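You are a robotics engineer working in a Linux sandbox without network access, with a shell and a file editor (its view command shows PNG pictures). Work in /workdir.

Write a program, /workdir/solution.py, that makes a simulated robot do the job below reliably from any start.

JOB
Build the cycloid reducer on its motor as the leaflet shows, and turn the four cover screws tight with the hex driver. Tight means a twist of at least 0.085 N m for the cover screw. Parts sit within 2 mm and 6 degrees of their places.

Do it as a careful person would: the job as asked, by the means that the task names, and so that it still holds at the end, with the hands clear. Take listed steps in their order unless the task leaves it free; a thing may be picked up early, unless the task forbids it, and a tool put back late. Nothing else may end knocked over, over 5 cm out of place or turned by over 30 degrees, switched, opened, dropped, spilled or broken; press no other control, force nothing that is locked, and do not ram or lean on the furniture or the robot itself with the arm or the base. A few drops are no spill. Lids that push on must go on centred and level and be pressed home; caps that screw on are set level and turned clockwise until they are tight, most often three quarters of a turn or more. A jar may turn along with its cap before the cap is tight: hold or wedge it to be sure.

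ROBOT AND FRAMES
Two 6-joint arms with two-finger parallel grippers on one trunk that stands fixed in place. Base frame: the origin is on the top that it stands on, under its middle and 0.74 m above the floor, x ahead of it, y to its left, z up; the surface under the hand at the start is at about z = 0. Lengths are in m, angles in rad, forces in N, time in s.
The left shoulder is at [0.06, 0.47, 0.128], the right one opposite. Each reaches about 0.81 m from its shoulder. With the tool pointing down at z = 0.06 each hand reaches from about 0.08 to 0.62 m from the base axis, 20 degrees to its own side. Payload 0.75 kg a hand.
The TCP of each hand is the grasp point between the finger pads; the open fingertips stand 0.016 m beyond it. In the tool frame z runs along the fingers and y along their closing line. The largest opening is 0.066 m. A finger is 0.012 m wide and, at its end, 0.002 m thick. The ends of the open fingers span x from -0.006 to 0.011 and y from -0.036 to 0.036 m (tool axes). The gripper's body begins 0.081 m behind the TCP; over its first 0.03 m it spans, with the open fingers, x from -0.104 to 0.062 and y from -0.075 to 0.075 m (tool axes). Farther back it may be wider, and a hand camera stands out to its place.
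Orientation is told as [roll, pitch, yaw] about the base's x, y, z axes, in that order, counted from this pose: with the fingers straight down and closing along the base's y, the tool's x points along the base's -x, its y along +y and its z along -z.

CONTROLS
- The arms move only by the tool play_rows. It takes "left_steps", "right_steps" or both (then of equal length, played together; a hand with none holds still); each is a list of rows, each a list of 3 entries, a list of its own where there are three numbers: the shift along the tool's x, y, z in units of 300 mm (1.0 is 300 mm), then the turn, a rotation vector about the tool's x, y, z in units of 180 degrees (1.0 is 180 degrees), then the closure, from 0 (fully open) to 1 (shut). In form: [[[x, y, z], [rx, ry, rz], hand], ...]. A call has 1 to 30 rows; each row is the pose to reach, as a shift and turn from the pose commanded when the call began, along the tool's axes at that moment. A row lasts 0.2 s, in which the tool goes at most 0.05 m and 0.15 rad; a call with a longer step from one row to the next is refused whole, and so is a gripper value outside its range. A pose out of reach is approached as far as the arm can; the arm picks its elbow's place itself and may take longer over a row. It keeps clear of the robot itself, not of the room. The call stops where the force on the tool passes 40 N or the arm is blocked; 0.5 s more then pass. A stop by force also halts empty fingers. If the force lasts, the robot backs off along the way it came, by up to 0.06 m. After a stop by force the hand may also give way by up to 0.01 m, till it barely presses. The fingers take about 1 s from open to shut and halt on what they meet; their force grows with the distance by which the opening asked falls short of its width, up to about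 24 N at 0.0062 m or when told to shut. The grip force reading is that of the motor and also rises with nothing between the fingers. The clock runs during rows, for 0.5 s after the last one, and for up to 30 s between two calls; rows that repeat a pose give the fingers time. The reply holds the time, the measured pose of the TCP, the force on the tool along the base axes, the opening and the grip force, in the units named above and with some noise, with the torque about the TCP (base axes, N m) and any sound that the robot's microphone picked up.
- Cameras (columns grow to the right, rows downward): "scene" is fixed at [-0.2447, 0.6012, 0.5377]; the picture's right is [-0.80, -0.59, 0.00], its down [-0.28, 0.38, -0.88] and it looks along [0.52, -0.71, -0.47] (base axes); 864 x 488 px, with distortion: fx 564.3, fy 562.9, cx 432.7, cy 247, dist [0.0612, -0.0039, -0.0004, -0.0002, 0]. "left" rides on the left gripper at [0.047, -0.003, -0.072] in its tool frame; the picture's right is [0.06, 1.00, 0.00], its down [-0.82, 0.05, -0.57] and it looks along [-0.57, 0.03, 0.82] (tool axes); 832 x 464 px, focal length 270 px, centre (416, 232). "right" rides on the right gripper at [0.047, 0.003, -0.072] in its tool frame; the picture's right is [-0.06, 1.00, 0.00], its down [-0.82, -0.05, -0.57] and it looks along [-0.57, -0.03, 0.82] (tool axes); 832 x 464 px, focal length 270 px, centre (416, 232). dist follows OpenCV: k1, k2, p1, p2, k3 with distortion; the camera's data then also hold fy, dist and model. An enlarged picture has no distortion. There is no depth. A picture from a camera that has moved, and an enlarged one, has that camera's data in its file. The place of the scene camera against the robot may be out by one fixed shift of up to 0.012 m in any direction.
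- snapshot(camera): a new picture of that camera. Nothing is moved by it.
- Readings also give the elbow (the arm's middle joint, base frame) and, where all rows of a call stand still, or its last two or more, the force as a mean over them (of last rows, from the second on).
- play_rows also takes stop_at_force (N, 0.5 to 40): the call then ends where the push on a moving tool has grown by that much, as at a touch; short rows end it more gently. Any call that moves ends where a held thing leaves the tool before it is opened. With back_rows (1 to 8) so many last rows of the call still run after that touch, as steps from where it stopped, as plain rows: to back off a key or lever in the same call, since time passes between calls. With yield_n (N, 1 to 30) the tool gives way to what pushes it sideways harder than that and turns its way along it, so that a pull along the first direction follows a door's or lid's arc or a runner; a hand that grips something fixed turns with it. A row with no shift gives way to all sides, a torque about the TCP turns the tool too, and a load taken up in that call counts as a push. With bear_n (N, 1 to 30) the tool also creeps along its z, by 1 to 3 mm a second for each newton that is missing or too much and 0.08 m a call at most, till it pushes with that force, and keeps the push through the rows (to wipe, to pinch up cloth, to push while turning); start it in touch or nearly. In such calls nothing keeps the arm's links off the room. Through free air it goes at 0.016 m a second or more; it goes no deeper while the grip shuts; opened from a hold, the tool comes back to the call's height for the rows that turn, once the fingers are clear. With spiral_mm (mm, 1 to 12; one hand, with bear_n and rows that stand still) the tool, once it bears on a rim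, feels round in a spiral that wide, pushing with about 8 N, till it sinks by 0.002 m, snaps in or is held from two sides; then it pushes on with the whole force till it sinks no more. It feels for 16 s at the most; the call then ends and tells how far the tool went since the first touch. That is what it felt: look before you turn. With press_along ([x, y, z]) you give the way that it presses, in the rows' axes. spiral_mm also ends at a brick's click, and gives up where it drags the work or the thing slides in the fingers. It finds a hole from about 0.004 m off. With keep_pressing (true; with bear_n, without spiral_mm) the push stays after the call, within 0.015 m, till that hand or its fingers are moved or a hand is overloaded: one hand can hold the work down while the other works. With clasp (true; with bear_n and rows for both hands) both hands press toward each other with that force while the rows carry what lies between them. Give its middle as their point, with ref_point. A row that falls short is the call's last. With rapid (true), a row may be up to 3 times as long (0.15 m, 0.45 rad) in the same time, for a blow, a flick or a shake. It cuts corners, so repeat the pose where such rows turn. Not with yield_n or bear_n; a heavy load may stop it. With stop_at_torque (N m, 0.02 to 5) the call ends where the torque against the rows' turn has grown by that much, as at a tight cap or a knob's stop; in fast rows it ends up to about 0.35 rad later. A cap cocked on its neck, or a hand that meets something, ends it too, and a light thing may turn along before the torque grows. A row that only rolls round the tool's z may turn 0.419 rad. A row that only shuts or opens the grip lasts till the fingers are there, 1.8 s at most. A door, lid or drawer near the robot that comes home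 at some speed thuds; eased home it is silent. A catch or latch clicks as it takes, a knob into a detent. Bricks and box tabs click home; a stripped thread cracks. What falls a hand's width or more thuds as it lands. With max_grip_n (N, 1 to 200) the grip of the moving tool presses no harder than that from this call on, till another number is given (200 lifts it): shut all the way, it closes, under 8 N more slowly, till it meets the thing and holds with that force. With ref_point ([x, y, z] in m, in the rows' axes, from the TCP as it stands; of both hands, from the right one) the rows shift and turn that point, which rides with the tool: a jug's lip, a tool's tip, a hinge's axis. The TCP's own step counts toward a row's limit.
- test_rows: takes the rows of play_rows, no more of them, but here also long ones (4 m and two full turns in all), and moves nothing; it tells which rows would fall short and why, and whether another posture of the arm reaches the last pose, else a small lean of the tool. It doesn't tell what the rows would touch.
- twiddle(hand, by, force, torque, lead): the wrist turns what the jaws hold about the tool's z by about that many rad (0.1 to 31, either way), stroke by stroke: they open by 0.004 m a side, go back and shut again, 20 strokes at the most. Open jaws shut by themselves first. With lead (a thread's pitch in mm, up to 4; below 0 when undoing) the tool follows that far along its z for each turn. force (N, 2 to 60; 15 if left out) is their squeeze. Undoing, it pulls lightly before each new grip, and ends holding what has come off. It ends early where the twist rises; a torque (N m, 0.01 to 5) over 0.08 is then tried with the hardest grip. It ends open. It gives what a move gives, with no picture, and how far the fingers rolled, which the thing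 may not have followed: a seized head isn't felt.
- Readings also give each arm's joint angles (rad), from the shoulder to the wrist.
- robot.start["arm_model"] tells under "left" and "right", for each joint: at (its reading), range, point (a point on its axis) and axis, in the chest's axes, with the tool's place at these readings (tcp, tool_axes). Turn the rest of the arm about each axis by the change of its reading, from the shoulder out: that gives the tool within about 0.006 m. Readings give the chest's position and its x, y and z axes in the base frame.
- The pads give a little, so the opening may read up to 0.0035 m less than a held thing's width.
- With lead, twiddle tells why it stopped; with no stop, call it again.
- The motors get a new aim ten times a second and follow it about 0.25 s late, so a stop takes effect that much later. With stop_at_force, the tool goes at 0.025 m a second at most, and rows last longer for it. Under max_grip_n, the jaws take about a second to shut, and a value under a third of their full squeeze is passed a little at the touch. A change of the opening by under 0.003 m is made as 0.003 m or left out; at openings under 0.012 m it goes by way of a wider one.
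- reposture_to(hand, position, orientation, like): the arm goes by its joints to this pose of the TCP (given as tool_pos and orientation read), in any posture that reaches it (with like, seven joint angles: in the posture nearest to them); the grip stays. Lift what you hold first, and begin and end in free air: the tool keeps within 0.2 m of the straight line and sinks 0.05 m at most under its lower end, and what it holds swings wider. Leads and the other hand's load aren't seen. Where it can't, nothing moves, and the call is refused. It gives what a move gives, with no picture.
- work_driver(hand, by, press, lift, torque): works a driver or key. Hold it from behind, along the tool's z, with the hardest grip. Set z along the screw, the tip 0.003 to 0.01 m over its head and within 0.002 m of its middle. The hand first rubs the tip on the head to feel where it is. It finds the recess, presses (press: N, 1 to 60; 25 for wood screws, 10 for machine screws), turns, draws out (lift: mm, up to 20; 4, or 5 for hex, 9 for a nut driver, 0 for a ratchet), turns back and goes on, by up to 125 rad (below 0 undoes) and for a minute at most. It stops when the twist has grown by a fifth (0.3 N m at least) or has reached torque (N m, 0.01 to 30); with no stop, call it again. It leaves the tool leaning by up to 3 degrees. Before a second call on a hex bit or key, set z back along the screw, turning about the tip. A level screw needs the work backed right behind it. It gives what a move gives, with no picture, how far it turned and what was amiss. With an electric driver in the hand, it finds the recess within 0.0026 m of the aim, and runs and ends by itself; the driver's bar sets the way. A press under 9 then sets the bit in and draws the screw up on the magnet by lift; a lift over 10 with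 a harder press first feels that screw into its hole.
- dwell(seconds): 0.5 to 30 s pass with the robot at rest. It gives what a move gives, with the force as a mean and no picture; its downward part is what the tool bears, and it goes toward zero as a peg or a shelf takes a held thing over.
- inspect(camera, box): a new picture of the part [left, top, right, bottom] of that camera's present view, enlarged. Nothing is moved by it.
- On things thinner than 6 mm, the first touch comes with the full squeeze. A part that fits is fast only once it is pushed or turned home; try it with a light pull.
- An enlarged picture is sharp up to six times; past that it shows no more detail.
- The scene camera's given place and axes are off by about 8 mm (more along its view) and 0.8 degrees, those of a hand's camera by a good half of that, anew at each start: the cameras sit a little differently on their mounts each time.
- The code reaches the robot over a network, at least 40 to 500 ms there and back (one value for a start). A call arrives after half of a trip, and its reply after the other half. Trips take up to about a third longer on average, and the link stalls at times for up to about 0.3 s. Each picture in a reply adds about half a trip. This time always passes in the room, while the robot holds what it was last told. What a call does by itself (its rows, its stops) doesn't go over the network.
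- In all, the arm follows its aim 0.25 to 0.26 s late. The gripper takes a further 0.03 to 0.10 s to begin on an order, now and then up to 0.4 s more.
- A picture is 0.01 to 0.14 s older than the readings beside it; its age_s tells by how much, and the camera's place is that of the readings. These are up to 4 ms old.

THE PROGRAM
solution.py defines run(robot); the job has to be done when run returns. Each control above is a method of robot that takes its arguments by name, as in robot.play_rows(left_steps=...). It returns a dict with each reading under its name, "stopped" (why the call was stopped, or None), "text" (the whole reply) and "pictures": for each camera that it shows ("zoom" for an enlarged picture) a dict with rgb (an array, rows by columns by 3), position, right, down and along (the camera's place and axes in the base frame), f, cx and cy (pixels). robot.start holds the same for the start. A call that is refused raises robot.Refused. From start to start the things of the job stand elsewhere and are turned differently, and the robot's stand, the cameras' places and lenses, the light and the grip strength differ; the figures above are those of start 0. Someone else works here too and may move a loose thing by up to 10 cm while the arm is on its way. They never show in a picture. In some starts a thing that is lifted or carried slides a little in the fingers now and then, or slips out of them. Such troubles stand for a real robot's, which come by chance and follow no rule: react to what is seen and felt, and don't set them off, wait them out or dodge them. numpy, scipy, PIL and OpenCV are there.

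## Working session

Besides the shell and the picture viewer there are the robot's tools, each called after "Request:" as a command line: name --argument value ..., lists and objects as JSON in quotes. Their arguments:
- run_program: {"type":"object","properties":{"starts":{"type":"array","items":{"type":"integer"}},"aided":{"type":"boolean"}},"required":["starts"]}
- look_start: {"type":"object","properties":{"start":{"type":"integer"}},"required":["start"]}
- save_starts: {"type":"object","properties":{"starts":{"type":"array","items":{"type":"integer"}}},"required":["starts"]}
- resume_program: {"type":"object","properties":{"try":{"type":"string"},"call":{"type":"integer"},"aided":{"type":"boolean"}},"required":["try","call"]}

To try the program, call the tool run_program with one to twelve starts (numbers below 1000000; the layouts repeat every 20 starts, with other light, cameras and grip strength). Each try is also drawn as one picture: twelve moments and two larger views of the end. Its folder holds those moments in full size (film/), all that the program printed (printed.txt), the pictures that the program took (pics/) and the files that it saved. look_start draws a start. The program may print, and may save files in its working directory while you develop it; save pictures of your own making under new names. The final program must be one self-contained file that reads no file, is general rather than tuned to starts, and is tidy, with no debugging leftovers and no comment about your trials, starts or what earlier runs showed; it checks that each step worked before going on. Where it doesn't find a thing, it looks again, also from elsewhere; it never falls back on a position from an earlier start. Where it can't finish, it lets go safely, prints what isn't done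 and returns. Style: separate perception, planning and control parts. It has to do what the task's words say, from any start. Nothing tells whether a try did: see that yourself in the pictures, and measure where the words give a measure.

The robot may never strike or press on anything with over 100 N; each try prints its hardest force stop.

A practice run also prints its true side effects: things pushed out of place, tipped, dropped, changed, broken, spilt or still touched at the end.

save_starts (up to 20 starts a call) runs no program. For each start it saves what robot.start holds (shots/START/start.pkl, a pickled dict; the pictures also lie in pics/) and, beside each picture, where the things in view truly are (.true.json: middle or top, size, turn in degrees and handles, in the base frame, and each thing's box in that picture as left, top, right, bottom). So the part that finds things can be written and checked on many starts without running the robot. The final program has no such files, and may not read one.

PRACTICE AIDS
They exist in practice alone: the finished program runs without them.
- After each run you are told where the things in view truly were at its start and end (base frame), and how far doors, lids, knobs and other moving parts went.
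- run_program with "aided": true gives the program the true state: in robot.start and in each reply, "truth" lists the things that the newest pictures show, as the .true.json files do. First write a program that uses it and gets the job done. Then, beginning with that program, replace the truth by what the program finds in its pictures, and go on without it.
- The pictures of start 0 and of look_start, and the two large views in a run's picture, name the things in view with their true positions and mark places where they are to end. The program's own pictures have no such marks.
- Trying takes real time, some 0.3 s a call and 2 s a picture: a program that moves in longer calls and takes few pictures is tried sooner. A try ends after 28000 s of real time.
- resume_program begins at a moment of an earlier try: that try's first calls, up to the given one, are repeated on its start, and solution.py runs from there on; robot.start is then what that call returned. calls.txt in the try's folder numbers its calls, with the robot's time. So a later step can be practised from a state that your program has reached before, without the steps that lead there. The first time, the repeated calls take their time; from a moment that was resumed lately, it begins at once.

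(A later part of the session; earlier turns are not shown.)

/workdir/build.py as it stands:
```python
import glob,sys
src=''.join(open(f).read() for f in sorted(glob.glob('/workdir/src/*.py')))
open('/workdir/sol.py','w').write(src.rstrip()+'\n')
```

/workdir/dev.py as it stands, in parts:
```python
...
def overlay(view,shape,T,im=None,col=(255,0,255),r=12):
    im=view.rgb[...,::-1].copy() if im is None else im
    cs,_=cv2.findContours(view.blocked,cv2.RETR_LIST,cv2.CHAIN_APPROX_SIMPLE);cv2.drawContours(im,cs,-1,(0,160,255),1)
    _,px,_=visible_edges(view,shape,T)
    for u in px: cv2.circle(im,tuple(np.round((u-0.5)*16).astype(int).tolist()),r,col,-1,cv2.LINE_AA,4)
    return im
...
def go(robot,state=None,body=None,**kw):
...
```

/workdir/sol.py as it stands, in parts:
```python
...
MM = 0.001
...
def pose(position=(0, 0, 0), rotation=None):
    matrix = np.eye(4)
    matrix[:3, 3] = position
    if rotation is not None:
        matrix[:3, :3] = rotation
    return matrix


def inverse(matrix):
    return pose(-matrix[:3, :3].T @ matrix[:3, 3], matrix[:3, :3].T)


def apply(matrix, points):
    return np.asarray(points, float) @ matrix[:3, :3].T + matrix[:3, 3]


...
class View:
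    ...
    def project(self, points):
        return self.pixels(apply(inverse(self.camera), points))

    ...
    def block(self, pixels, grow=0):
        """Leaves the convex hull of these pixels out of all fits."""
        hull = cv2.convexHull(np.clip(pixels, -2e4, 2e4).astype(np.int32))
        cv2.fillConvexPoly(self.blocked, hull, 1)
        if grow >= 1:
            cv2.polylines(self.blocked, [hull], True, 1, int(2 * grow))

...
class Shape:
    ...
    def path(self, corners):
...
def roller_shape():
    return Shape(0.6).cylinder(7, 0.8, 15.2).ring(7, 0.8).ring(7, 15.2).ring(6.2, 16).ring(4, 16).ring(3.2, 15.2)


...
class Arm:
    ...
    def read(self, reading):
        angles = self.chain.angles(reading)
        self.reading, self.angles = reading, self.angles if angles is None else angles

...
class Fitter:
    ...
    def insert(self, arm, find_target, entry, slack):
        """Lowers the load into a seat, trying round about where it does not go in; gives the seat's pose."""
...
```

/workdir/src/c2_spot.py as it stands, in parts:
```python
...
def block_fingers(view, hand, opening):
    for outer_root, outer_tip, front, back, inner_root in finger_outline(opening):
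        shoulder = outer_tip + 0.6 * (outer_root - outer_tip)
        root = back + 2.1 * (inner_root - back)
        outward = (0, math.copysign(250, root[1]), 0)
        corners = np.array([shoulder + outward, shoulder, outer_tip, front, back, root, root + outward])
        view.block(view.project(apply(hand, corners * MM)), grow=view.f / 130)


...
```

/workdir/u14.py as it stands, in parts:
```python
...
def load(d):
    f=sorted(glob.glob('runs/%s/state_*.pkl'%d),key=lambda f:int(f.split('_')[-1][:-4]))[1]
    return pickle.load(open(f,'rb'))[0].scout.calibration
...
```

View /workdir/v/m.png

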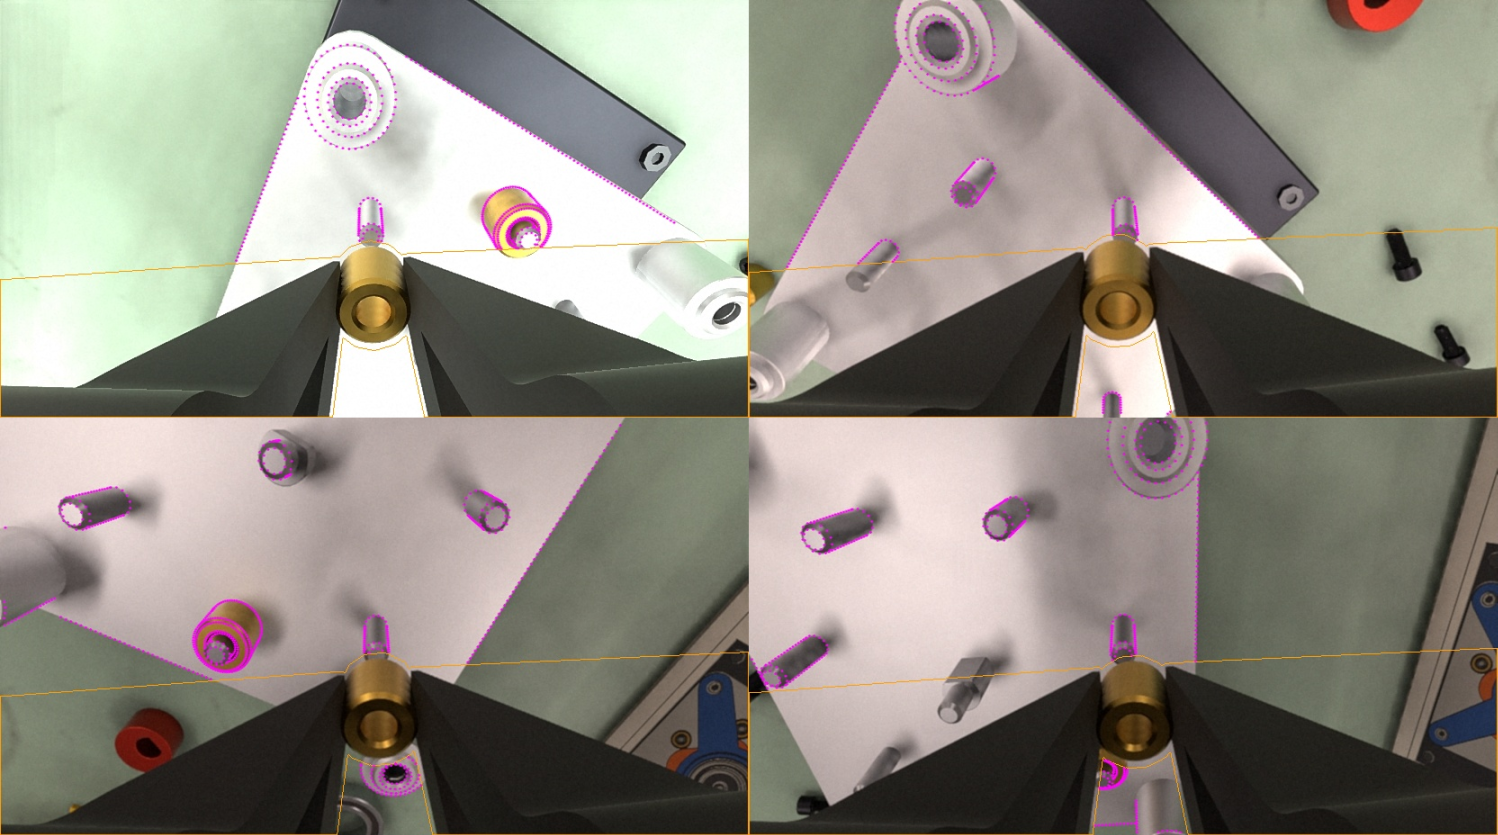

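```bash
cd /workdir && python3 - <<'EOF'
def sub(f,a,b,n=1):
    s=open(f).read();assert a in s,(f,a);open(f,'w').write(s.replace(a,b) if n==0 else s.replace(a,b,n))
sub('src/c2_spot.py','''        shoulder = outer_tip + 0.6 * (outer_root - outer_tip)
        root = back + 2.1 * (inner_root - back)
        outward = (0, math.copysign(250, root[1]), 0)
        corners = np.array([shoulder + outward, shoulder, outer_tip, front, back, root, root + outward])
        view.block(view.project(apply(hand, corners * MM)), grow=view.f / 130)
''','''        knuckle = outer_tip + 1.75 * (outer_root - outer_tip)
        root = back + 2.1 * (inner_root - back)
        outward = (0, math.copysign(250, root[1]), 0)
        for corners in ([knuckle, outer_tip, front, back, root], [knuckle, root, root + outward, knuckle + outward]):
            view.block(view.project(apply(hand, np.array(corners) * MM)), grow=view.f / 130)
''')
EOF
python3 build.py; cat > u19.py <<'EOF'
from dev import *
import glob
ims=[]
for f,w in (('runs/040_start5/fits/034*.pkl',.0125),('runs/040_start0/fits/*assembly*.pkl',.0125),('runs/040_start5/fits/020*.pkl',.066),('runs/040_start0/fits/*resting*.pkl',.023)):
    name,a,kw,P,_=pickle.load(open(sorted(glob.glob(f))[0],'rb'));v=a[0]
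    job,_=pickle.load(open(sorted(glob.glob(f.split('fits')[0]+'state_1*.pkl'))[0],'rb'))
    for arm in job.cell.arms[1:]:
        v.blocked[:]=0;block_fingers(v,v.camera@inverse(arm.mount),w)
    ims.append(overlay(v,roller_shape(),pose([9,9,9])))
cv2.imwrite('v/m.png',cv2.resize(np.vstack([np.hstack(ims[:2]),np.hstack(ims[2:])]),None,fx=.7,fy=.7))
EOF
python3 u19.py; python3 u6.py 16 5 9 12 2 1 | cut -c1-220
```

```text
16 l0.1 l0.2 l0.1 l0.0 l0.1 l0.1 l0.3 ca:l0.1 di:l0.0 fl:r0.4 be:r0.6 co:r0.6 sc:r0.5 sc:l0.3>l0.3 sc:l0.3 sc:r0.2 2s
5 r0.0 r0.0 l0.5 l0.2 l0.1 l0.3 l0.4 ca:r0.2 di:l0.5 fl:l0.4 be:r0.3 co:r0.3 sc:r0.2>l0.2 sc:l0.3 sc:r0.3>r0.2 sc:l0.8 3s
9 l0.5 l0.5 l0.5 l0.3 l0.1 l0.3 l0.4 ca:r0.0 di:l0.5 fl:l0.5 be:r0.2 co:r0.3 sc:l0.4>l0.2 sc:l0.3 sc:r0.2>r0.2 sc:r1.4 4s
12 r0.2 r2.2 r0.2 l0.2 l0.1 l0.2 l0.5 ca:r0.5 di:l0.5 fl:l0.4 be:r0.2 co:r0.2 sc:r0.4>r0.2 sc:l0.3 sc:l0.3>l0.2 sc:r0.7 7s
2 r0.0 r0.1 l0.5 l0.2 r0.5 l0.2 l0.5 ca:l0.5 di:r0.1 fl:l0.4 be:r0.2 co:r0.2 sc:r0.2 sc:r0.2>r0.2 sc:r0.3 sc:r0.4>l0.2 3s
1 r0.0 l0.0 l0.0 l0.0 l0.0 l0.0 l0.3 ca:l0.1 di:l0.1 fl:l0.1 be:r0.4 co:r0.5 sc:l0.6>l0.2 sc:r0.2>r0.2 sc:r0.7 sc:r2.7>r0.2 3s
```

View /workdir/v/m.png

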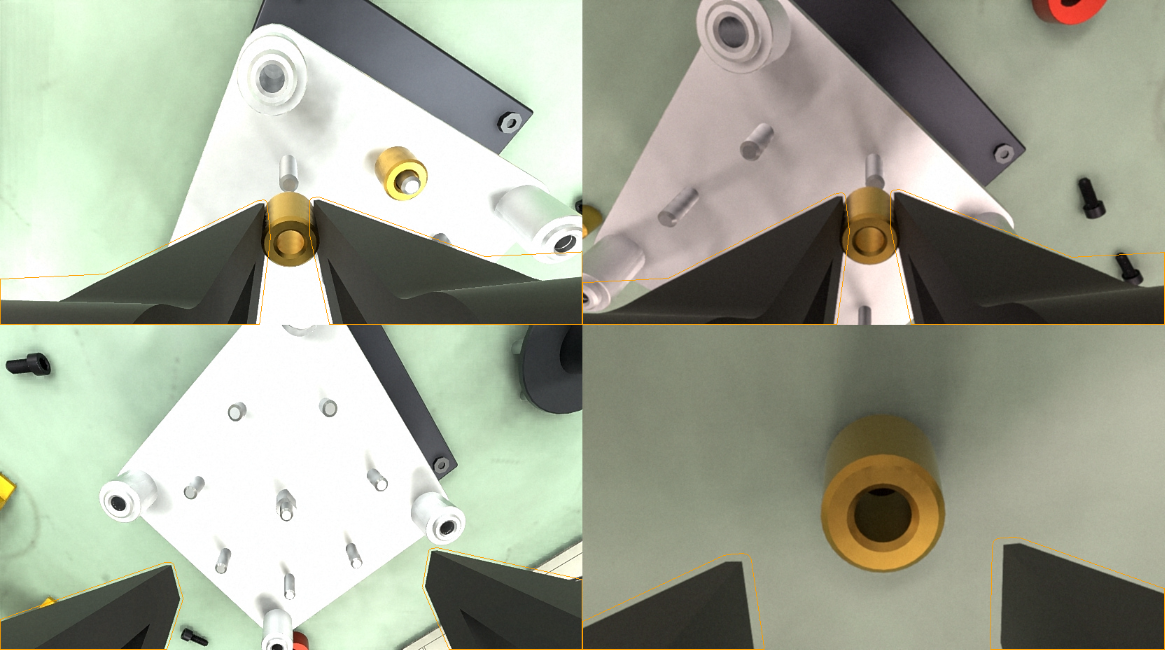

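```bash
cd /workdir && cat > solution.py <<'EOF'
import sys
sys.path.insert(0,'/workdir')
import dev
def run(robot):
    dev.go(robot,max_trouble=4)
EOF
```

```text
(no output)
```

Request:
run_program --starts '[0,5,1,3]' --aided true

```text
start 0: the program ran to its end; ended at 1015 s after 714 calls; force stops 1, the hardest at 41 N; side effects: none; picture: runs/042_start0/film.png
truly, at the start (base frame, m): ring roller middle [0.183, 0.009, 0.008], turned -119.0 degrees; ring roller middle [0.405, 0.018, 0.008], turned -40.0 degrees; ring roller middle [0.388, 0.07, 0.008], turned -125.0 degrees; ring roller middle [0.328, 0.235, 0.008], turned -75.0 degrees; ring roller middle [0.254, 0.136, 0.008], turned -164.0 degrees; ring roller middle [0.234, 0.077, 0.008], turned -177.0 degrees; ring roller middle [0.207, -0.044, 0.008], turned 114.0 degrees; eccentric cam middle [0.296, -0.213, 0.009], turned -127.0 degrees; cycloid disc middle [0.033, 0.133, 0.009], turned 170.0 degrees; output flange middle [0.355, 0.166, 0.025], turned -78.0 degrees; output bearing middle [0.393, -0.221, 0.006], turned 142.0 degrees; reducer cover middle [0.405, -0.466, 0.01], turned 152.0 degrees; cover screw middle [0.208, -0.103, 0.004], turned 89.0 degrees; cover screw middle [0.207, -0.171, 0.004], turned -77.0 degrees; cover screw middle [0.149, -0.162, 0.004], turned -70.0 degrees; cover screw middle [0.152, -0.059, 0.004], turned -171.0 degrees
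truly, at the end (base frame, m): ring roller middle [0.286, -0.107, 0.068], turned -54.0 degrees; ring roller middle [0.339, -0.04, 0.068], turned -139.0 degrees; ring roller middle [0.277, -0.07, 0.068], turned -130.0 degrees; ring roller middle [0.301, -0.04, 0.068], turned -170.0 degrees; ring roller middle [0.363, -0.07, 0.068], turned 153.0 degrees; eccentric cam middle [0.32, -0.083, 0.069], turned -90.0 degrees; cycloid disc middle [0.32, -0.082, 0.069], turned 149.0 degrees; output flange middle [0.32, -0.08, 0.086], turned -150.0 degrees; output bearing middle [0.32, -0.08, 0.088], turned 158.0 degrees; reducer cover middle [0.321, -0.08, 0.096], turned -180.0 degrees; cover screw middle [0.208, -0.103, 0.004], turned 89.0 degrees; cover screw middle [0.207, -0.171, 0.004], turned -77.0 degrees; cover screw middle [0.184, 0.02, 0.004], turned -31.0 degrees; cover screw middle [0.152, -0.059, 0.004], turned -171.0 degrees; stubby hex driver middle [0.285, -0.305, 0.067], turned -90.0 degrees; leaflet middle [0.577, -0.01, 0.133], turned -90.0 degrees
Trying again, since the roller is not under the fingers
Trying again, since the roller is not where it was seen
Trying again, since the screw is not where it was seen
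efore(*a,**kw))
                        ~~~~~~^^^^^^^^^
  File "/workdir/dev.py", line 80, in <lambda>
    spy(Fitter,'take',lambda s,A,t,g:'%s %s at %s %s cost %.1f'%(A.side,t.kind.name,np.round(t.middle*1000),lean(t.pose@g.hand),g.cost),lambda r,s,A,*a:'w %.1f'%(A.opening*1000))
                                                                                                            ~~~~^^^^^^^^^^^^^^^
  File "/workdir/dev.py", line 68, in lean
    def lean(H): return 'lean %.0f'%(math.acos(-H[2,2])/DEG)
                                     ~~~~~~~~~^^^^^^^^^
ValueError: math domain error

calls 714 sim 1015 real 1148 troubles 3

start 5: the program ran to its end; ended at 1128 s after 694 calls; force stops 1, the hardest at 40 N; side effects: none; picture: runs/042_start5/film.png
truly, at the start (base frame, m): ring roller middle [0.321, 0.233, 0.008], turned 16.0 degrees; ring roller middle [0.159, 0.034, 0.008], turned -74.0 degrees; ring roller middle [0.414, 0.276, 0.008], turned -128.0 degrees; ring roller middle [0.094, 0.27, 0.008], turned -47.0 degrees; ring roller middle [0.526, 0.3, 0.008], turned -159.0 degrees; ring roller middle [0.37, -0.173, 0.008], turned -106.0 degrees; ring roller middle [0.187, 0.229, 0.008], turned -39.0 degrees; eccentric cam middle [0.475, -0.112, 0.009], turned 21.0 degrees; cycloid disc middle [0.306, 0.147, 0.009], turned -134.0 degrees; output flange middle [0.419, 0.125, 0.025], turned 80.0 degrees; output bearing middle [0.404, -0.263, 0.006], turned 171.0 degrees; reducer cover middle [0.505, -0.452, 0.01], turned -21.0 degrees; cover screw middle [0.157, -0.08, 0.004], turned -146.0 degrees; cover screw middle [0.416, -0.169, 0.004], turned -49.0 degrees; cover screw middle [0.258, 0.056, 0.004], turned 34.0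 degrees; cover screw middle [0.236, -0.1, 0.004], turned -67.0 degrees
truly, at the end (base frame, m): ring roller middle [0.351, 0.01, 0.068], turned 1.0 degrees; ring roller middle [0.37, -0.074, 0.068], turned -103.0 degrees; ring roller middle [0.389, 0.01, 0.068], turned -139.0 degrees; ring roller middle [0.336, -0.058, 0.068], turned 68.0 degrees; ring roller middle [0.413, -0.02, 0.068], turned 155.0 degrees; ring roller middle [0.405, -0.057, 0.068], turned -47.0 degrees; ring roller middle [0.327, -0.02, 0.068], turned -38.0 degrees; cycloid disc middle [0.37, -0.032, 0.069], turned -150.0 degrees; output flange middle [0.37, -0.03, 0.086], turned 90.0 degrees; output bearing middle [0.37, -0.03, 0.088], turned 158.0 degrees; reducer cover middle [0.37, -0.029, 0.096], turned 0.0 degrees; cover screw middle [0.157, -0.08, 0.004], turned -146.0 degrees; cover screw middle [0.416, -0.169, 0.004], turned -49.0 degrees; cover screw middle [0.422, -0.082, 0.094], turned 139.0 degrees; cover screw middle [0.236, -0.1, 0.004], turned -67.0 degrees; stubby hex driver middle [0.335, -0.255, 0.067], turned -90.0 degrees
Trying again, since the screw is not where it was seen
efore(*a,**kw))
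                        ~~~~~~^^^^^^^^^
  File "/workdir/dev.py", line 80, in <lambda>
    spy(Fitter,'take',lambda s,A,t,g:'%s %s at %s %s cost %.1f'%(A.side,t.kind.name,np.round(t.middle*1000),lean(t.pose@g.hand),g.cost),lambda r,s,A,*a:'w %.1f'%(A.opening*1000))
                                                                                                            ~~~~^^^^^^^^^^^^^^^
  File "/workdir/dev.py", line 68, in lean
    def lean(H): return 'lean %.0f'%(math.acos(-H[2,2])/DEG)
                                     ~~~~~~~~~^^^^^^^^^
ValueError: math domain error

calls 694 sim 1128 real 1245 troubles 1

start 1: the program ran to its end; ended at 818 s after 610 calls; force stops 1, the hardest at 40 N; side effects: none; picture: runs/042_start1/film.png
truly, at the start (base frame, m): ring roller middle [0.106, 0.341, 0.008], turned -65.0 degrees; ring roller middle [0.3, 0.196, 0.008], turned 143.0 degrees; ring roller middle [0.121, 0.119, 0.008], turned 72.0 degrees; ring roller middle [0.175, 0.146, 0.008], turned -127.0 degrees; ring roller middle [0.389, 0.178, 0.008], turned 81.0 degrees; ring roller middle [0.285, -0.041, 0.008], turned -165.0 degrees; ring roller middle [0.39, 0.3, 0.008], turned 36.0 degrees; eccentric cam middle [0.129, 0.072, 0.009], turned 150.0 degrees; cycloid disc middle [0.037, 0.204, 0.009], turned -173.0 degrees; output flange middle [0.221, 0.356, 0.025], turned 56.0 degrees; output bearing middle [0.353, -0.18, 0.006], turned 85.0 degrees; reducer cover middle [0.37, -0.313, 0.01], turned -113.0 degrees; cover screw middle [0.093, -0.04, 0.004], turned -166.0 degrees; cover screw middle [0.196, -0.077, 0.004], turned -14.0 degrees; cover screw middle [0.171, -0.219, 0.004], turned -72.0 degrees; cover screw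 middle [0.378, 0.037, 0.004], turned 63.0 degrees
truly, at the end (base frame, m): ring roller middle [0.236, 0.043, 0.068], turned 14.0 degrees; ring roller middle [0.304, 0.043, 0.068], turned 128.0 degrees; ring roller middle [0.27, 0.026, 0.068], turned 68.0 degrees; ring roller middle [0.227, 0.08, 0.068], turned -167.0 degrees; ring roller middle [0.313, 0.08, 0.068], turned 7.0 degrees; cycloid disc middle [0.27, 0.068, 0.069], turned -150.0 degrees; output flange middle [0.27, 0.07, 0.086], turned 30.0 degrees; output bearing middle [0.27, 0.07, 0.088], turned 40.0 degrees; reducer cover middle [0.27, 0.07, 0.096], turned 0.0 degrees; cover screw middle [0.093, -0.04, 0.004], turned -166.0 degrees; cover screw middle [0.196, -0.077, 0.004], turned -14.0 degrees; cover screw middle [0.378, 0.037, 0.004], turned 63.0 degrees; stubby hex driver middle [0.235, -0.155, 0.067], turned -90.0 degrees; leaflet middle [0.519, 0.064, 0.133], turned -91.0 degrees
Trying again, since the bearing is not under the fingers
efore(*a,**kw))
                        ~~~~~~^^^^^^^^^
  File "/workdir/dev.py", line 80, in <lambda>
    spy(Fitter,'take',lambda s,A,t,g:'%s %s at %s %s cost %.1f'%(A.side,t.kind.name,np.round(t.middle*1000),lean(t.pose@g.hand),g.cost),lambda r,s,A,*a:'w %.1f'%(A.opening*1000))
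                                                                                                            ~~~~^^^^^^^^^^^^^^^
  File "/workdir/dev.py", line 68, in lean
    def lean(H): return 'lean %.0f'%(math.acos(-H[2,2])/DEG)
                                     ~~~~~~~~~^^^^^^^^^
ValueError: math domain error

calls 610 sim 818 real 864 troubles 1

start 3: the program ran to its end; ended at 1052 s after 648 calls; force stops 1, the hardest at 40 N; side effects: none; picture: runs/042_start3/film.png
truly, at the start (base frame, m): ring roller middle [0.419, 0.41, 0.008], turned 80.0 degrees; ring roller middle [0.221, -0.023, 0.008], turned -75.0 degrees; ring roller middle [0.357, 0.212, 0.008], turned 108.0 degrees; ring roller middle [0.159, 0.255, 0.008], turned 46.0 degrees; ring roller middle [0.405, 0.343, 0.008], turned -162.0 degrees; ring roller middle [0.162, 0.217, 0.008], turned -76.0 degrees; ring roller middle [0.252, 0.263, 0.008], turned 131.0 degrees; eccentric cam middle [0.225, 0.208, 0.009], turned 23.0 degrees; cycloid disc middle [0.038, 0.145, 0.009], turned -111.0 degrees; output flange middle [0.484, 0.352, 0.025], turned 58.0 degrees; output bearing middle [0.346, -0.137, 0.006], turned -134.0 degrees; reducer cover middle [0.31, -0.337, 0.01], turned -169.0 degrees; cover screw middle [0.125, -0.284, 0.004], turned -138.0 degrees; cover screw middle [0.073, 0.055, 0.004], turned 160.0 degrees; cover screw middle [0.196, -0.119, 0.008], turned 100.0 degrees; cover screw middle [0.131, -0.201, 0.004], turned 19.0 degrees
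truly, at the end (base frame, m): ring roller middle [0.339, 0.06, 0.068], turned 34.0 degrees; ring roller middle [0.32, -0.024, 0.068], turned -89.0 degrees; ring roller middle [0.354, -0.008, 0.068], turned 85.0 degrees; ring roller middle [0.285, -0.007, 0.068], turned 44.0 degrees; ring roller middle [0.363, 0.03, 0.068], turned 166.0 degrees; ring roller middle [0.277, 0.03, 0.068], turned -84.0 degrees; ring roller middle [0.301, 0.06, 0.068], turned 124.0 degrees; eccentric cam middle [0.32, 0.017, 0.069], turned -99.0 degrees; cycloid disc middle [0.32, 0.018, 0.069], turned -92.0 degrees; output flange middle [0.32, 0.02, 0.086], turned 30.0 degrees; output bearing middle [0.32, 0.02, 0.088], turned 166.0 degrees; reducer cover middle [0.32, 0.019, 0.096], turned -90.0 degrees; cover screw middle [0.125, -0.284, 0.004], turned -138.0 degrees; cover screw middle [0.073, 0.055, 0.004], turned 160.0 degrees; cover screw middle [0.196, -0.119, 0.008], turned 100.0 degrees; cover screw middle [0.131, -0.201, 0.004], turned 19.0 degrees
efore(*a,**kw))
                        ~~~~~~^^^^^^^^^
  File "/workdir/dev.py", line 80, in <lambda>
    spy(Fitter,'take',lambda s,A,t,g:'%s %s at %s %s cost %.1f'%(A.side,t.kind.name,np.round(t.middle*1000),lean(t.pose@g.hand),g.cost),lambda r,s,A,*a:'w %.1f'%(A.opening*1000))
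                                                                                                            ~~~~^^^^^^^^^^^^^^^
  File "/workdir/dev.py", line 68, in lean
    def lean(H): return 'lean %.0f'%(math.acos(-H[2,2])/DEG)
                                     ~~~~~~~~~^^^^^^^^^
ValueError: math domain error

calls 648 sim 1052 real 1115 troubles 0
```

```bash
cd /workdir && sed -i "s/math.acos(-H\[2,2\])/math.acos(min(1,-H[2,2]))/" dev.py && sed -n '/===== cam/,$p' runs/042_start3/log.txt | cut -c1-165 | grep -v "^ *File\|^ *\^\|~~" | head -90
```

```text
[385 632s] fit ===== cam 0
[388 640s]  080_fallen_cam 0.83/287 [-0.5 -0.6 -1.4 -0.3 -0.2 23.6] true-err [-7.2 -1.4 -1.9] yaw 0.6 tilt 0 0.1s
[388 640s]  take left cam at [218. 207.   7.] lean 0 cost 0.0
[391 644s]   081_resting_cam 0.89/290 [-0.1 -0.1  0.2 -0.2  0.1 -1.2] true-err [-7.3 -1.5 -1.7] yaw -0.6 tilt 0 0.0s
[394 648s]   sink -> [-0.2 -0.3 -0.4  0.  -0.1  0.1] trim [-0.7  0.3 -0.3]
[398 654s]   lower -> [ 0.4  0.2  0.3  0.  -0.1  0.2] F[0.5, -0.5, 4.3]
[400 657s]  take -> w 22.8
[401 657s]  082_held_cam 0.94/189 [-0.3  0.4 -0.1  1.2  0.3 -0.8] true-err [-6.8 -1.3 -1.8] yaw -1.3 tilt 0 0.0s
[402 662s]  insert left lean 1
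[403 662s]   083_held_cam 0.90/191 [-0.2 -0.  -0.2  0.2 -1.5 -1.4] true-err [-8.9 -1.3 -2.3] yaw -3.7 tilt 1 0.0s
[404 662s]   084_assembly 0.57/1565 [-0.4 -0.  -0.4  0.1  0.2 -0.1]  0.1s
[407 667s]   sink -> [ 0.1  0.3 -2.1  0.  -0.1  0.1] trim [-0.   0.2  1.1]
[409 670s]   lower -> [ 0.4 -1.  26.1 -0.4 -0.   0.1] F[-0.5, -0.3, 7.8]
[410 676s]   wiggle -> z 106.6 F[2.2, -0.7, -0.1]
[413 680s]   lower -> [ 1.1  0.6 14.9 -0.2  0.1  0.2] F[2.7, -3.6, 11.7]
[414 686s]   wiggle -> z 94.7 F[5.3, -5.5, 2.6]
[417 690s]   lower -> [ 1.8  1.3  2.3 -0.1  0.   0.5] F[0.7, -0.4, 8.6]
[421 694s]  085_seated_cam 0.89/292 [-0.  -0.2 -0.5 -0.2  0.2  3.7] true-err [-8.6 -1.3 -1.4] yaw 3.5 tilt 0 0.0s
[421 694s] fit ===== disc 0
[424 700s]  086_fallen_disc 0.89/652 [  0.2   1.5  -0.1   0.1   0.  -21. ] true-err [-8.  -0.3 -0.8] yaw 0.0 tilt 0 0.1s
[424 700s]  take left disc at [ 30. 145.   8.] lean 0 cost 0.0
[427 707s]   087_resting_disc 0.90/607 [-0.1  0.4 -0.3 -0.3 -0.2  0.1] true-err [-8.1  0.1 -1.1] yaw 0.1 tilt 0 0.1s
[430 712s]   sink -> [-0.3  0.2 -1.   0.3 -0.1  0.3] trim [-1.3 -0.6 -0.5]
[433 716s]   lower -> [ 0.   0.2  0.1 -0.  -0.  -0.2] F[-1.4, -1.5, 4.4]
[435 719s]  take -> w 30.0
[436 719s]  088_held_disc 0.85/469 [ 1.7 -1.2  1.1 -0.1  0.3  0.1] true-err [-8.   0.2 -0.7] yaw -0.1 tilt 0 0.1s
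[437 723s]  insert left lean 0
[438 723s]   089_held_disc 0.81/474 [-0.   0.  -0.1  0.   0.  -0. ] true-err [-8.  -0.7 -0.6] yaw -0.1 tilt 0 0.1s
[439 723s]   090_assembly 0.60/786 [-0.2  0.2 -0.3  0.1  0.1 -0. ]  0.1s
[442 728s]   sink -> [ 0.1  0.3 -0.3 -0.  -0.1 -0.1] trim [-1.  -0.1  0.3]
[445 732s]   lower -> [ 0.5  0.2 17.1 -0.3 -0.1 -0.1] F[2.5, -4.6, 14.9]
[446 737s]   wiggle -> z 102.6 F[-6.6, 12.6, -2.1]
[448 739s]   091_held_disc 0.81/473 [ 0.  -0.   0.   0.  -0.1  0. ] true-err [-8.3 -0.8 -0.7] yaw -0.4 tilt 0 0.1s
[449 739s]   092_assembly 0.60/878 [-0.1  0.  -0.2  0.   0.1 -0. ]  0.1s
[452 744s]   sink -> [ 0.6  0.4 -1.3  0.1 -0.1 -0.1] trim [-1.5 -0.5  0.6]
[455 748s]   lower -> [ 0.  -0.4 17.1 -0.3 -0.1  0.1] F[4.2, -7.2, 13.4]
[456 754s]   wiggle -> z 102.7 F[-1.8, 4.5, -0.3]
[458 755s]   093_held_disc 0.80/473 [ 0.   0.   0.1  0.2 -0.1  0. ] true-err [-7.7 -1.2 -0.6] yaw -0.3 tilt 1 0.0s
[459 755s]   094_assembly 0.62/883 [-0.1 -0.1 -0.3  0.1  0.1 -0. ]  0.1s
[462 760s]   sink -> [ 0.2  0.1  0.2 -0.2 -0.   0.2] trim [-0.9  0.1 -0.8]
[465 764s]   lower -> [ 0.2 -0.7 17.1 -0.5 -0.3  0.2] F[3.1, -5.6, 15.5]
[466 770s]   wiggle -> z 102.5 F[-5.1, 8.2, -0.6]
[468 772s]   095_held_disc 0.81/473 [ 0.   0.   0.1  0.3  0.1 -0. ] true-err [-8.1 -0.9 -0.6] yaw -0.3 tilt 1 0.1s
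[469 772s]   096_assembly 0.64/836 [-0.3  0.1 -0.3  0.1  0.2 -0. ]  0.1s
[472 776s]   sink -> [ 0.2  0.1 -1.1 -0.1  0.3 -0.1] trim [-1.3 -0.5  0.6]
[475 780s]   lower -> [ 1.3 -0.5 17.3 -0.7 -0.5  0.2] F[3.5, -6.3, 14.1]
[476 786s]   wiggle -> z 102.4 F[-3.0, 4.9, -0.2]
[478 787s]   097_held_disc 0.80/473 [ 0.  -0.  -0.   0.1 -0.1  0. ] true-err [-8.  -0.9 -0.9] yaw -0.4 tilt 0 0.0s
[479 787s]   098_assembly 0.60/918 [-0.1  0.1 -0.4  0.1  0.1 -0. ]  0.1s
[482 792s]   sink -> [-0.1  0.3  0.4 -0.1  0.1  0. ] trim [-0.6  0.4 -0.5]
[485 797s]   lower -> [ 1.1 -0.4 17.2 -0.3 -0.4  0.3] F[0.5, -1.6, 10.4]
[486 802s]   wiggle -> z 96.3 F[-1.8, 5.5, -3.3]
[490 808s]   lower -> [ 1.7  0.2  0.3 -0.3 -0.3  0.2] F[4.6, -8.0, 12.5]
[494 812s]  099_seated_disc 0.88/605 [-0.4  0.6  0.3 -0.2 -0.4 -2. ] true-err [-8.6 -0.4 -0.8] yaw -0.2 tilt 0 0.0s
[494 812s] fit ===== flange 0
[498 824s]  100_fallen_flange 0.66/521 [  0.4  -1.1  -0.4  -0.3   0.5 -31.9] true-err [-6.9 -1.9 -0.4] yaw 0.1 tilt 0 0.1s
[498 824s]  take left flange at [477. 350.  25.] lean 1 cost 0.0
[501 829s]   101_resting_flange 0.84/470 [-0.3 -0.3  0.1  0.  -0.3  0. ] true-err [-7.2 -2.2 -0.4] yaw 0.1 tilt 0 0.0s
[504 833s]   sink -> [-0.4 -0.2  0.1 -0.1 -0.2 -0.1] trim [-1.2  0.1 -0.2]
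[510 841s]   lower -> [-0.6  0.6 -1.9  0.3  0.2 -0.1] F[-5.5, 2.0, 0.1]
[512 844s]  take -> w 24.3
[513 844s]  102_held_flange 0.71/284 [ 0.  -0.2  0.9  0.1 -0.4 -0.2] true-err [-6.4 -1.9  0.2] yaw -0.1 tilt 0 0.0s
[514 849s]  insert left lean 1
[515 849s]   103_held_flange 0.67/285 [-0.   0.1 -0.   0.1  0.  -0.1] true-err [-8.7 -0.7  0.3] yaw -0.5 tilt 0 0.0s
[515 849s]   104_held_flange 0.67/284 [-0.   0.  -0.   0.1  0.  -0. ] true-err [-8.7 -0.8  0.3] yaw -0.4 tilt 0 0.1s
[516 849s]   105_assembly 0.60/1604 [-0.2 -0.1  0.1  0.1  0.1 -0.1]  0.1s
[519 853s]   sink -> [ 0.7 -0.2 -1.5  0.1 -0.1 -0.1] trim [-0.  -0.2  1.5]
[526 863s]   lower -> [-0.1  0.1  0.2  0.1  0.  -0.1] F[3.2, -7.0, 10.6]
[530 867s]  106_seated_flange 0.79/464 [-0.1 -0.4  0.   0.1  0.2  0.4] true-err [-8.3 -1.5 -0.4] yaw 0.2 tilt 0 0.0s
[530 867s] fit ===== bearing 0
[534 877s]  107_fallen_bearing 0.90/442 [-0.4 -0.1 -1.6 -0.1  0.   0. ] true-err [-9.2 -1.  -1.6] tilt 0 0.0s
[534 877s]  take right bearing at [ 337. -138.    4.] lean 12 cost 0.2
[537 882s]   108_resting_bearing 0.80/422 [-0.3 -0.3 -0.1 -0.   0.1  0. ] true-err [-9.5 -1.3 -1.7] tilt 0 0.1s
[540 887s]   sink -> [-0.2  0.4 -0.8 -0.   0.   0.3] trim [ 0.4 -0.8  0.2]
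[544 892s]   lower -> [-0.2  0.2 -0.9  0.1 -0.  -0.1] F[0.3, 1.1, -2.1]
[546 895s]  take -> w 40.9
[547 895s]  109_held_bearing 0.78/372 [ 0.3 -0.2  0.7  0.2  1.   0. ] true-err [-9.1 -1.2 -0.8] tilt 0 0.0s
[548 900s]  insert right lean 11
[549 900s]   110_held_bearing 0.77/372 [ 0.1 -0.1  0.  -0.7 -0.2  0. ] true-err [-7.8 -1.4 -0.6] tilt 1 0.1s
[550 900s]   111_assembly 0.73/1710 [-0.3  0.2 -0.2  0.2 -0.  -0. ]  0.2s
[553 905s]   sink -> [-0.8  0.6 -2.3  0.   0.1 -0.2] trim [ 0.5 -0.8  1.8]
[556 909s]   lower -> [-0.5  0.2  2.9  0.7 -0.3  0. ] F[3.8, 5.6, 11.7]
[557 914s]   wiggle -> z 126.7 F[-8.6, -12.6, 0.2]
[559 916s]   112_held_bearing 0.82/372 [ 0.1 -0.2  0.2 -3.2 -0.7 -0.1] true-err [-7.6 -1.7 -0.2] tilt 4 0.0s
[560 916s]   113_assembly 0.75/1720 [-0.1  0.2  0.   0.2 -0.1 -0. ]  0.2s
[563 921s]   sink -> [-0.8  2.   4.6  1.  -0.3  0.3] trim [ 1.2 -2.2  0.6]
[564 922s]   lower -> [-1.1  3.6 12.1  1.4 -0.5  0.4] F[4.4, 8.9, 12.9]
[565 928s]   wiggle -> z 126.5 F[-6.7, -9.6, -4.7]
[567 931s]   lower -> [-0.3  0.6  2.   0.5 -0.1  0.1] F[3.0, 6.2, 11.2]
[571 935s]  114_seated_bearing 0.49/422 [-0.2  1.  25.  -1.7 -0.4 -0. ] true-err [-8.6 -1.  -2. ] tilt 7 0.1s
```

```bash
cd /workdir && for n in 0 1 3 5; do echo == $n; grep -n "wiggle\|TROUBLE\|TEXT" runs/042_start$n/log.txt | cut -c1-150 | head -20; grep "seated_cam\|seated_disc\|seated_flange\|seated_cover" runs/042_start$n/log.txt | cut -c1-150; done
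```

```text
== 0
40:[106 170s] TROUBLE Trouble('the roller is not under the fingers')
55:[160 253s]   wiggle -> z 92.1 F[-4.2, -7.4, -1.8]
113:[296 434s]   wiggle -> z 95.9 F[1.2, -3.1, 2.1]
118:[306 449s]   wiggle -> z 96.3 F[-0.3, 3.2, -1.2]
120:[310 458s]   wiggle -> z 84.1 F[1.2, -3.9, 1.9]
125:[319 474s] TROUBLE Trouble('the roller is not where it was seen')
154:[406 592s]   wiggle -> z 96.6 F[-3.7, -5.2, 2.5]
159:[418 609s]   wiggle -> z 96.2 F[-6.4, -8.2, 0.6]
164:[430 627s]   wiggle -> z 96.4 F[-1.2, -2.0, 6.8]
213:[544 779s]   wiggle -> z 128.8 F[-5.1, -8.8, 1.9]
218:[554 793s]   wiggle -> z 128.7 F[-5.5, -6.2, 3.1]
223:[564 808s]   wiggle -> z 128.6 F[-4.6, -6.8, 5.4]
228:[574 822s]   wiggle -> z 128.3 F[-3.2, -4.2, 2.7]
233:[583 836s]   wiggle -> z 129.6 F[-6.2, -7.3, -0.2]
238:[591 848s]   wiggle -> z 128.4 F[-3.8, -4.5, -2.1]
245:[618 880s]   TEXT play_rows stopped in row 1 (right hand): the force on the tool passed its limit at 41 N (the readings are from after the stop); 
264:[658 932s] TROUBLE Trouble('the screw is not where it was seen')
[449 647s]  077_seated_cam 0.76/289 [-0.1  0.2 -0.8  0.2  0.1  2.1] true-err [-2.3  2.5 -1.4] yaw 4.7 tilt 0 0.0s
[481 686s]  083_seated_disc 0.85/618 [ 0.4 -0.2  0.2 -0.4 -0.1 -0.1] true-err [-2.9  2.4 -0.7] yaw 0.3 tilt 0 0.0s
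[517 737s]  091_seated_flange 0.71/460 [-0.6  0.4  0.8  0.7  0.4 -0.9] true-err [-2.5  2.6 -0.1] yaw -0.6 tilt 0 0.0s
[655 928s]  115_seated_cover 0.88/477 [ 0.2  0.7 -0.  -1.8 -0.4  0.2] true-err [-2.6  2.4 -0.4] yaw 0.5 tilt 0 0.0s
== 1
80:[200 283s]   wiggle -> z 98.7 F[-3.5, 4.4, -3.0]
110:[268 372s]   wiggle -> z 97.2 F[-1.3, 4.6, -2.2]
140:[338 460s]   wiggle -> z 97.6 F[0.3, 0.9, 3.6]
145:[350 477s]   wiggle -> z 97.4 F[-1.5, 4.3, 2.1]
150:[362 493s]   wiggle -> z 97.4 F[1.2, -4.5, 7.6]
169:[407 552s]   wiggle -> z 103.1 F[4.3, -5.6, 8.7]
174:[417 566s]   wiggle -> z 102.7 F[-5.0, 8.5, -0.5]
179:[427 579s]   wiggle -> z 103.2 F[0.3, -3.4, 5.4]
198:[475 640s]   wiggle -> z 112.3 F[-0.1, -0.8, -1.8]
205:[488 658s] TROUBLE Trouble('the bearing is not under the fingers')
220:[542 728s]   wiggle -> z 127.7 F[-7.4, -14.8, -1.6]
226:[569 763s]   TEXT play_rows stopped in row 1 (left hand): the force on the tool passed its limit at 40 N (the readings are from after the stop); t
[381 511s]  075_seated_cam 0.87/286 [ 0.1 -0.2 -0.2  0.3 -0.1 -0.7] true-err [11.9 -2.  -1.2] yaw 0.7 tilt 0 0.0s
[444 595s]  087_seated_disc 0.86/576 [-0.1  0.5  0.4 -0.5  0.  -1.7] true-err [11.9 -2.4 -0.7] yaw -0.3 tilt 0 0.0s
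[481 645s]  093_seated_flange 0.89/444 [-0.   0.   0.7  0.1 -0.3  0.3] true-err [11.8 -1.7  0. ] yaw -0.3 tilt 0 0.0s
[607 811s]  109_seated_cover 0.86/487 [-0.3  0.3  0.2 -0.2 -0.  -0.1] true-err [11.7 -1.9  0.2] yaw -0.5 tilt 0 0.0s
== 3
38:[98 182s]   wiggle -> z 100.1 F[-2.9, -6.5, 3.7]
43:[107 197s]   wiggle -> z 98.7 F[-7.6, -14.6, 0.2]
48:[116 211s]   wiggle -> z 99.8 F[-4.0, -6.2, 0.4]
67:[160 279s]   wiggle -> z 97.1 F[2.6, -4.8, 6.0]
69:[162 286s]   wiggle -> z 96.8 F[-8.7, 13.2, 0.0]
74:[171 301s]   wiggle -> z 97.4 F[-4.2, 7.7, -2.8]
118:[274 461s]   wiggle -> z 100.9 F[-0.6, 0.2, 3.7]
123:[283 476s]   wiggle -> z 100.7 F[-1.1, 1.2, 3.6]
142:[325 541s]   wiggle -> z 101.4 F[-1.2, 3.4, 1.3]
147:[334 555s]   wiggle -> z 101.4 F[-3.6, 6.4, -0.1]
166:[376 621s]   wiggle -> z 97.8 F[3.2, -5.0, 0.9]
182:[410 676s]   wiggle -> z 106.6 F[2.2, -0.7, -0.1]
184:[414 686s]   wiggle -> z 94.7 F[5.3, -5.5, 2.6]
200:[446 737s]   wiggle -> z 102.6 F[-6.6, 12.6, -2.1]
205:[456 754s]   wiggle -> z 102.7 F[-1.8, 4.5, -0.3]
210:[466 770s]   wiggle -> z 102.5 F[-5.1, 8.2, -0.6]
215:[476 786s]   wiggle -> z 102.4 F[-3.0, 4.9, -0.2]
220:[486 802s]   wiggle -> z 96.3 F[-1.8, 5.5, -3.3]
251:[557 914s]   wiggle -> z 126.7 F[-8.6, -12.6, 0.2]
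256:[565 928s]   wiggle -> z 126.5 F[-6.7, -9.6, -4.7]
[421 694s]  085_seated_cam 0.89/292 [-0.  -0.2 -0.5 -0.2  0.2  3.7] true-err [-8.6 -1.3 -1.4] yaw 3.5 tilt 0 0.0s
[494 812s]  099_seated_disc 0.88/605 [-0.4  0.6  0.3 -0.2 -0.4 -2. ] true-err [-8.6 -0.4 -0.8] yaw -0.2 tilt 0 0.0s
[530 867s]  106_seated_flange 0.79/464 [-0.1 -0.4  0.   0.1  0.2  0.4] true-err [-8.3 -1.5 -0.4] yaw 0.2 tilt 0 0.0s
[644 1041s]  124_seated_cover 0.89/493 [ 0.5 -0.8 -0.2  0.1  0.2  0. ] true-err [-7.8 -0.9  0. ] yaw -0.2 tilt 0 0.0s
== 5
49:[125 227s]   wiggle -> z 101.9 F[-1.4, -0.1, 8.7]
54:[134 242s]   wiggle -> z 101.1 F[-11.6, -14.1, 3.9]
59:[143 256s]   wiggle -> z 101.4 F[-12.2, -15.2, 5.2]
78:[188 326s]   wiggle -> z 93.6 F[1.4, -0.3, 7.8]
83:[197 341s]   wiggle -> z 99.3 F[1.3, -0.7, 2.9]
85:[201 351s]   wiggle -> z 87.1 F[-6.0, 7.6, -0.7]
115:[265 449s]   wiggle -> z 99.6 F[-8.7, 14.1, -0.7]
134:[307 511s]   wiggle -> z 97.0 F[-1.4, 2.2, -0.9]
150:[341 568s]   wiggle -> z 104.3 F[0.1, 0.0, 2.4]
213:[489 794s]   wiggle -> z 130.0 F[-10.1, -12.9, 1.7]
218:[499 810s]   wiggle -> z 129.9 F[-11.2, -13.2, 2.9]
223:[509 826s]   wiggle -> z 130.3 F[-10.1, -13.1, 2.6]
228:[519 843s]   wiggle -> z 130.0 F[-4.9, -6.8, 5.0]
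233:[529 859s]   wiggle -> z 130.4 F[-10.3, -13.0, 1.8]
238:[539 876s]   wiggle -> z 130.0 F[-9.8, -11.8, 1.5]
243:[547 890s]   wiggle -> z 138.3 F[-0.9, -1.4, 7.7]
248:[555 903s]   wiggle -> z 130.4 F[-4.0, -5.8, -2.2]
255:[579 937s]   TEXT play_rows stopped in row 6 (right hand): the force on the tool passed its limit at 40 N (the readings are from after the stop); 
274:[620 1000s] TROUBLE Trouble('the screw is not where it was seen')
290:[673 1092s]   wiggle -> z 111.1 F[-3.1, 4.4, -1.4]
[394 648s]  078_seated_cam 0.88/293 [ 0.3  0.1 -0.9 -0.3  0.2 -0.3] true-err [ 6.2  3.9 -2. ] yaw -0.8 tilt 0 0.0s
[427 699s]  084_seated_disc 0.86/631 [ 0.1 -0.2 -0.   0.   0.  -0. ] true-err [ 5.8  3.6 -0.8] yaw 0.5 tilt 0 0.0s
[462 746s]  092_seated_flange 0.77/466 [-0.7  0.3  0.5  0.1  0.5 -0.6] true-err [ 5.2  4.  -0.3] yaw 0.0 tilt 0 0.0s
[616 990s]  120_seated_cover 0.91/508 [ 0.7  0.   0.3 -0.2  0.  -0.1] true-err [ 5.4  4.  -0.3] yaw 0.5 tilt 0 0.0s
```

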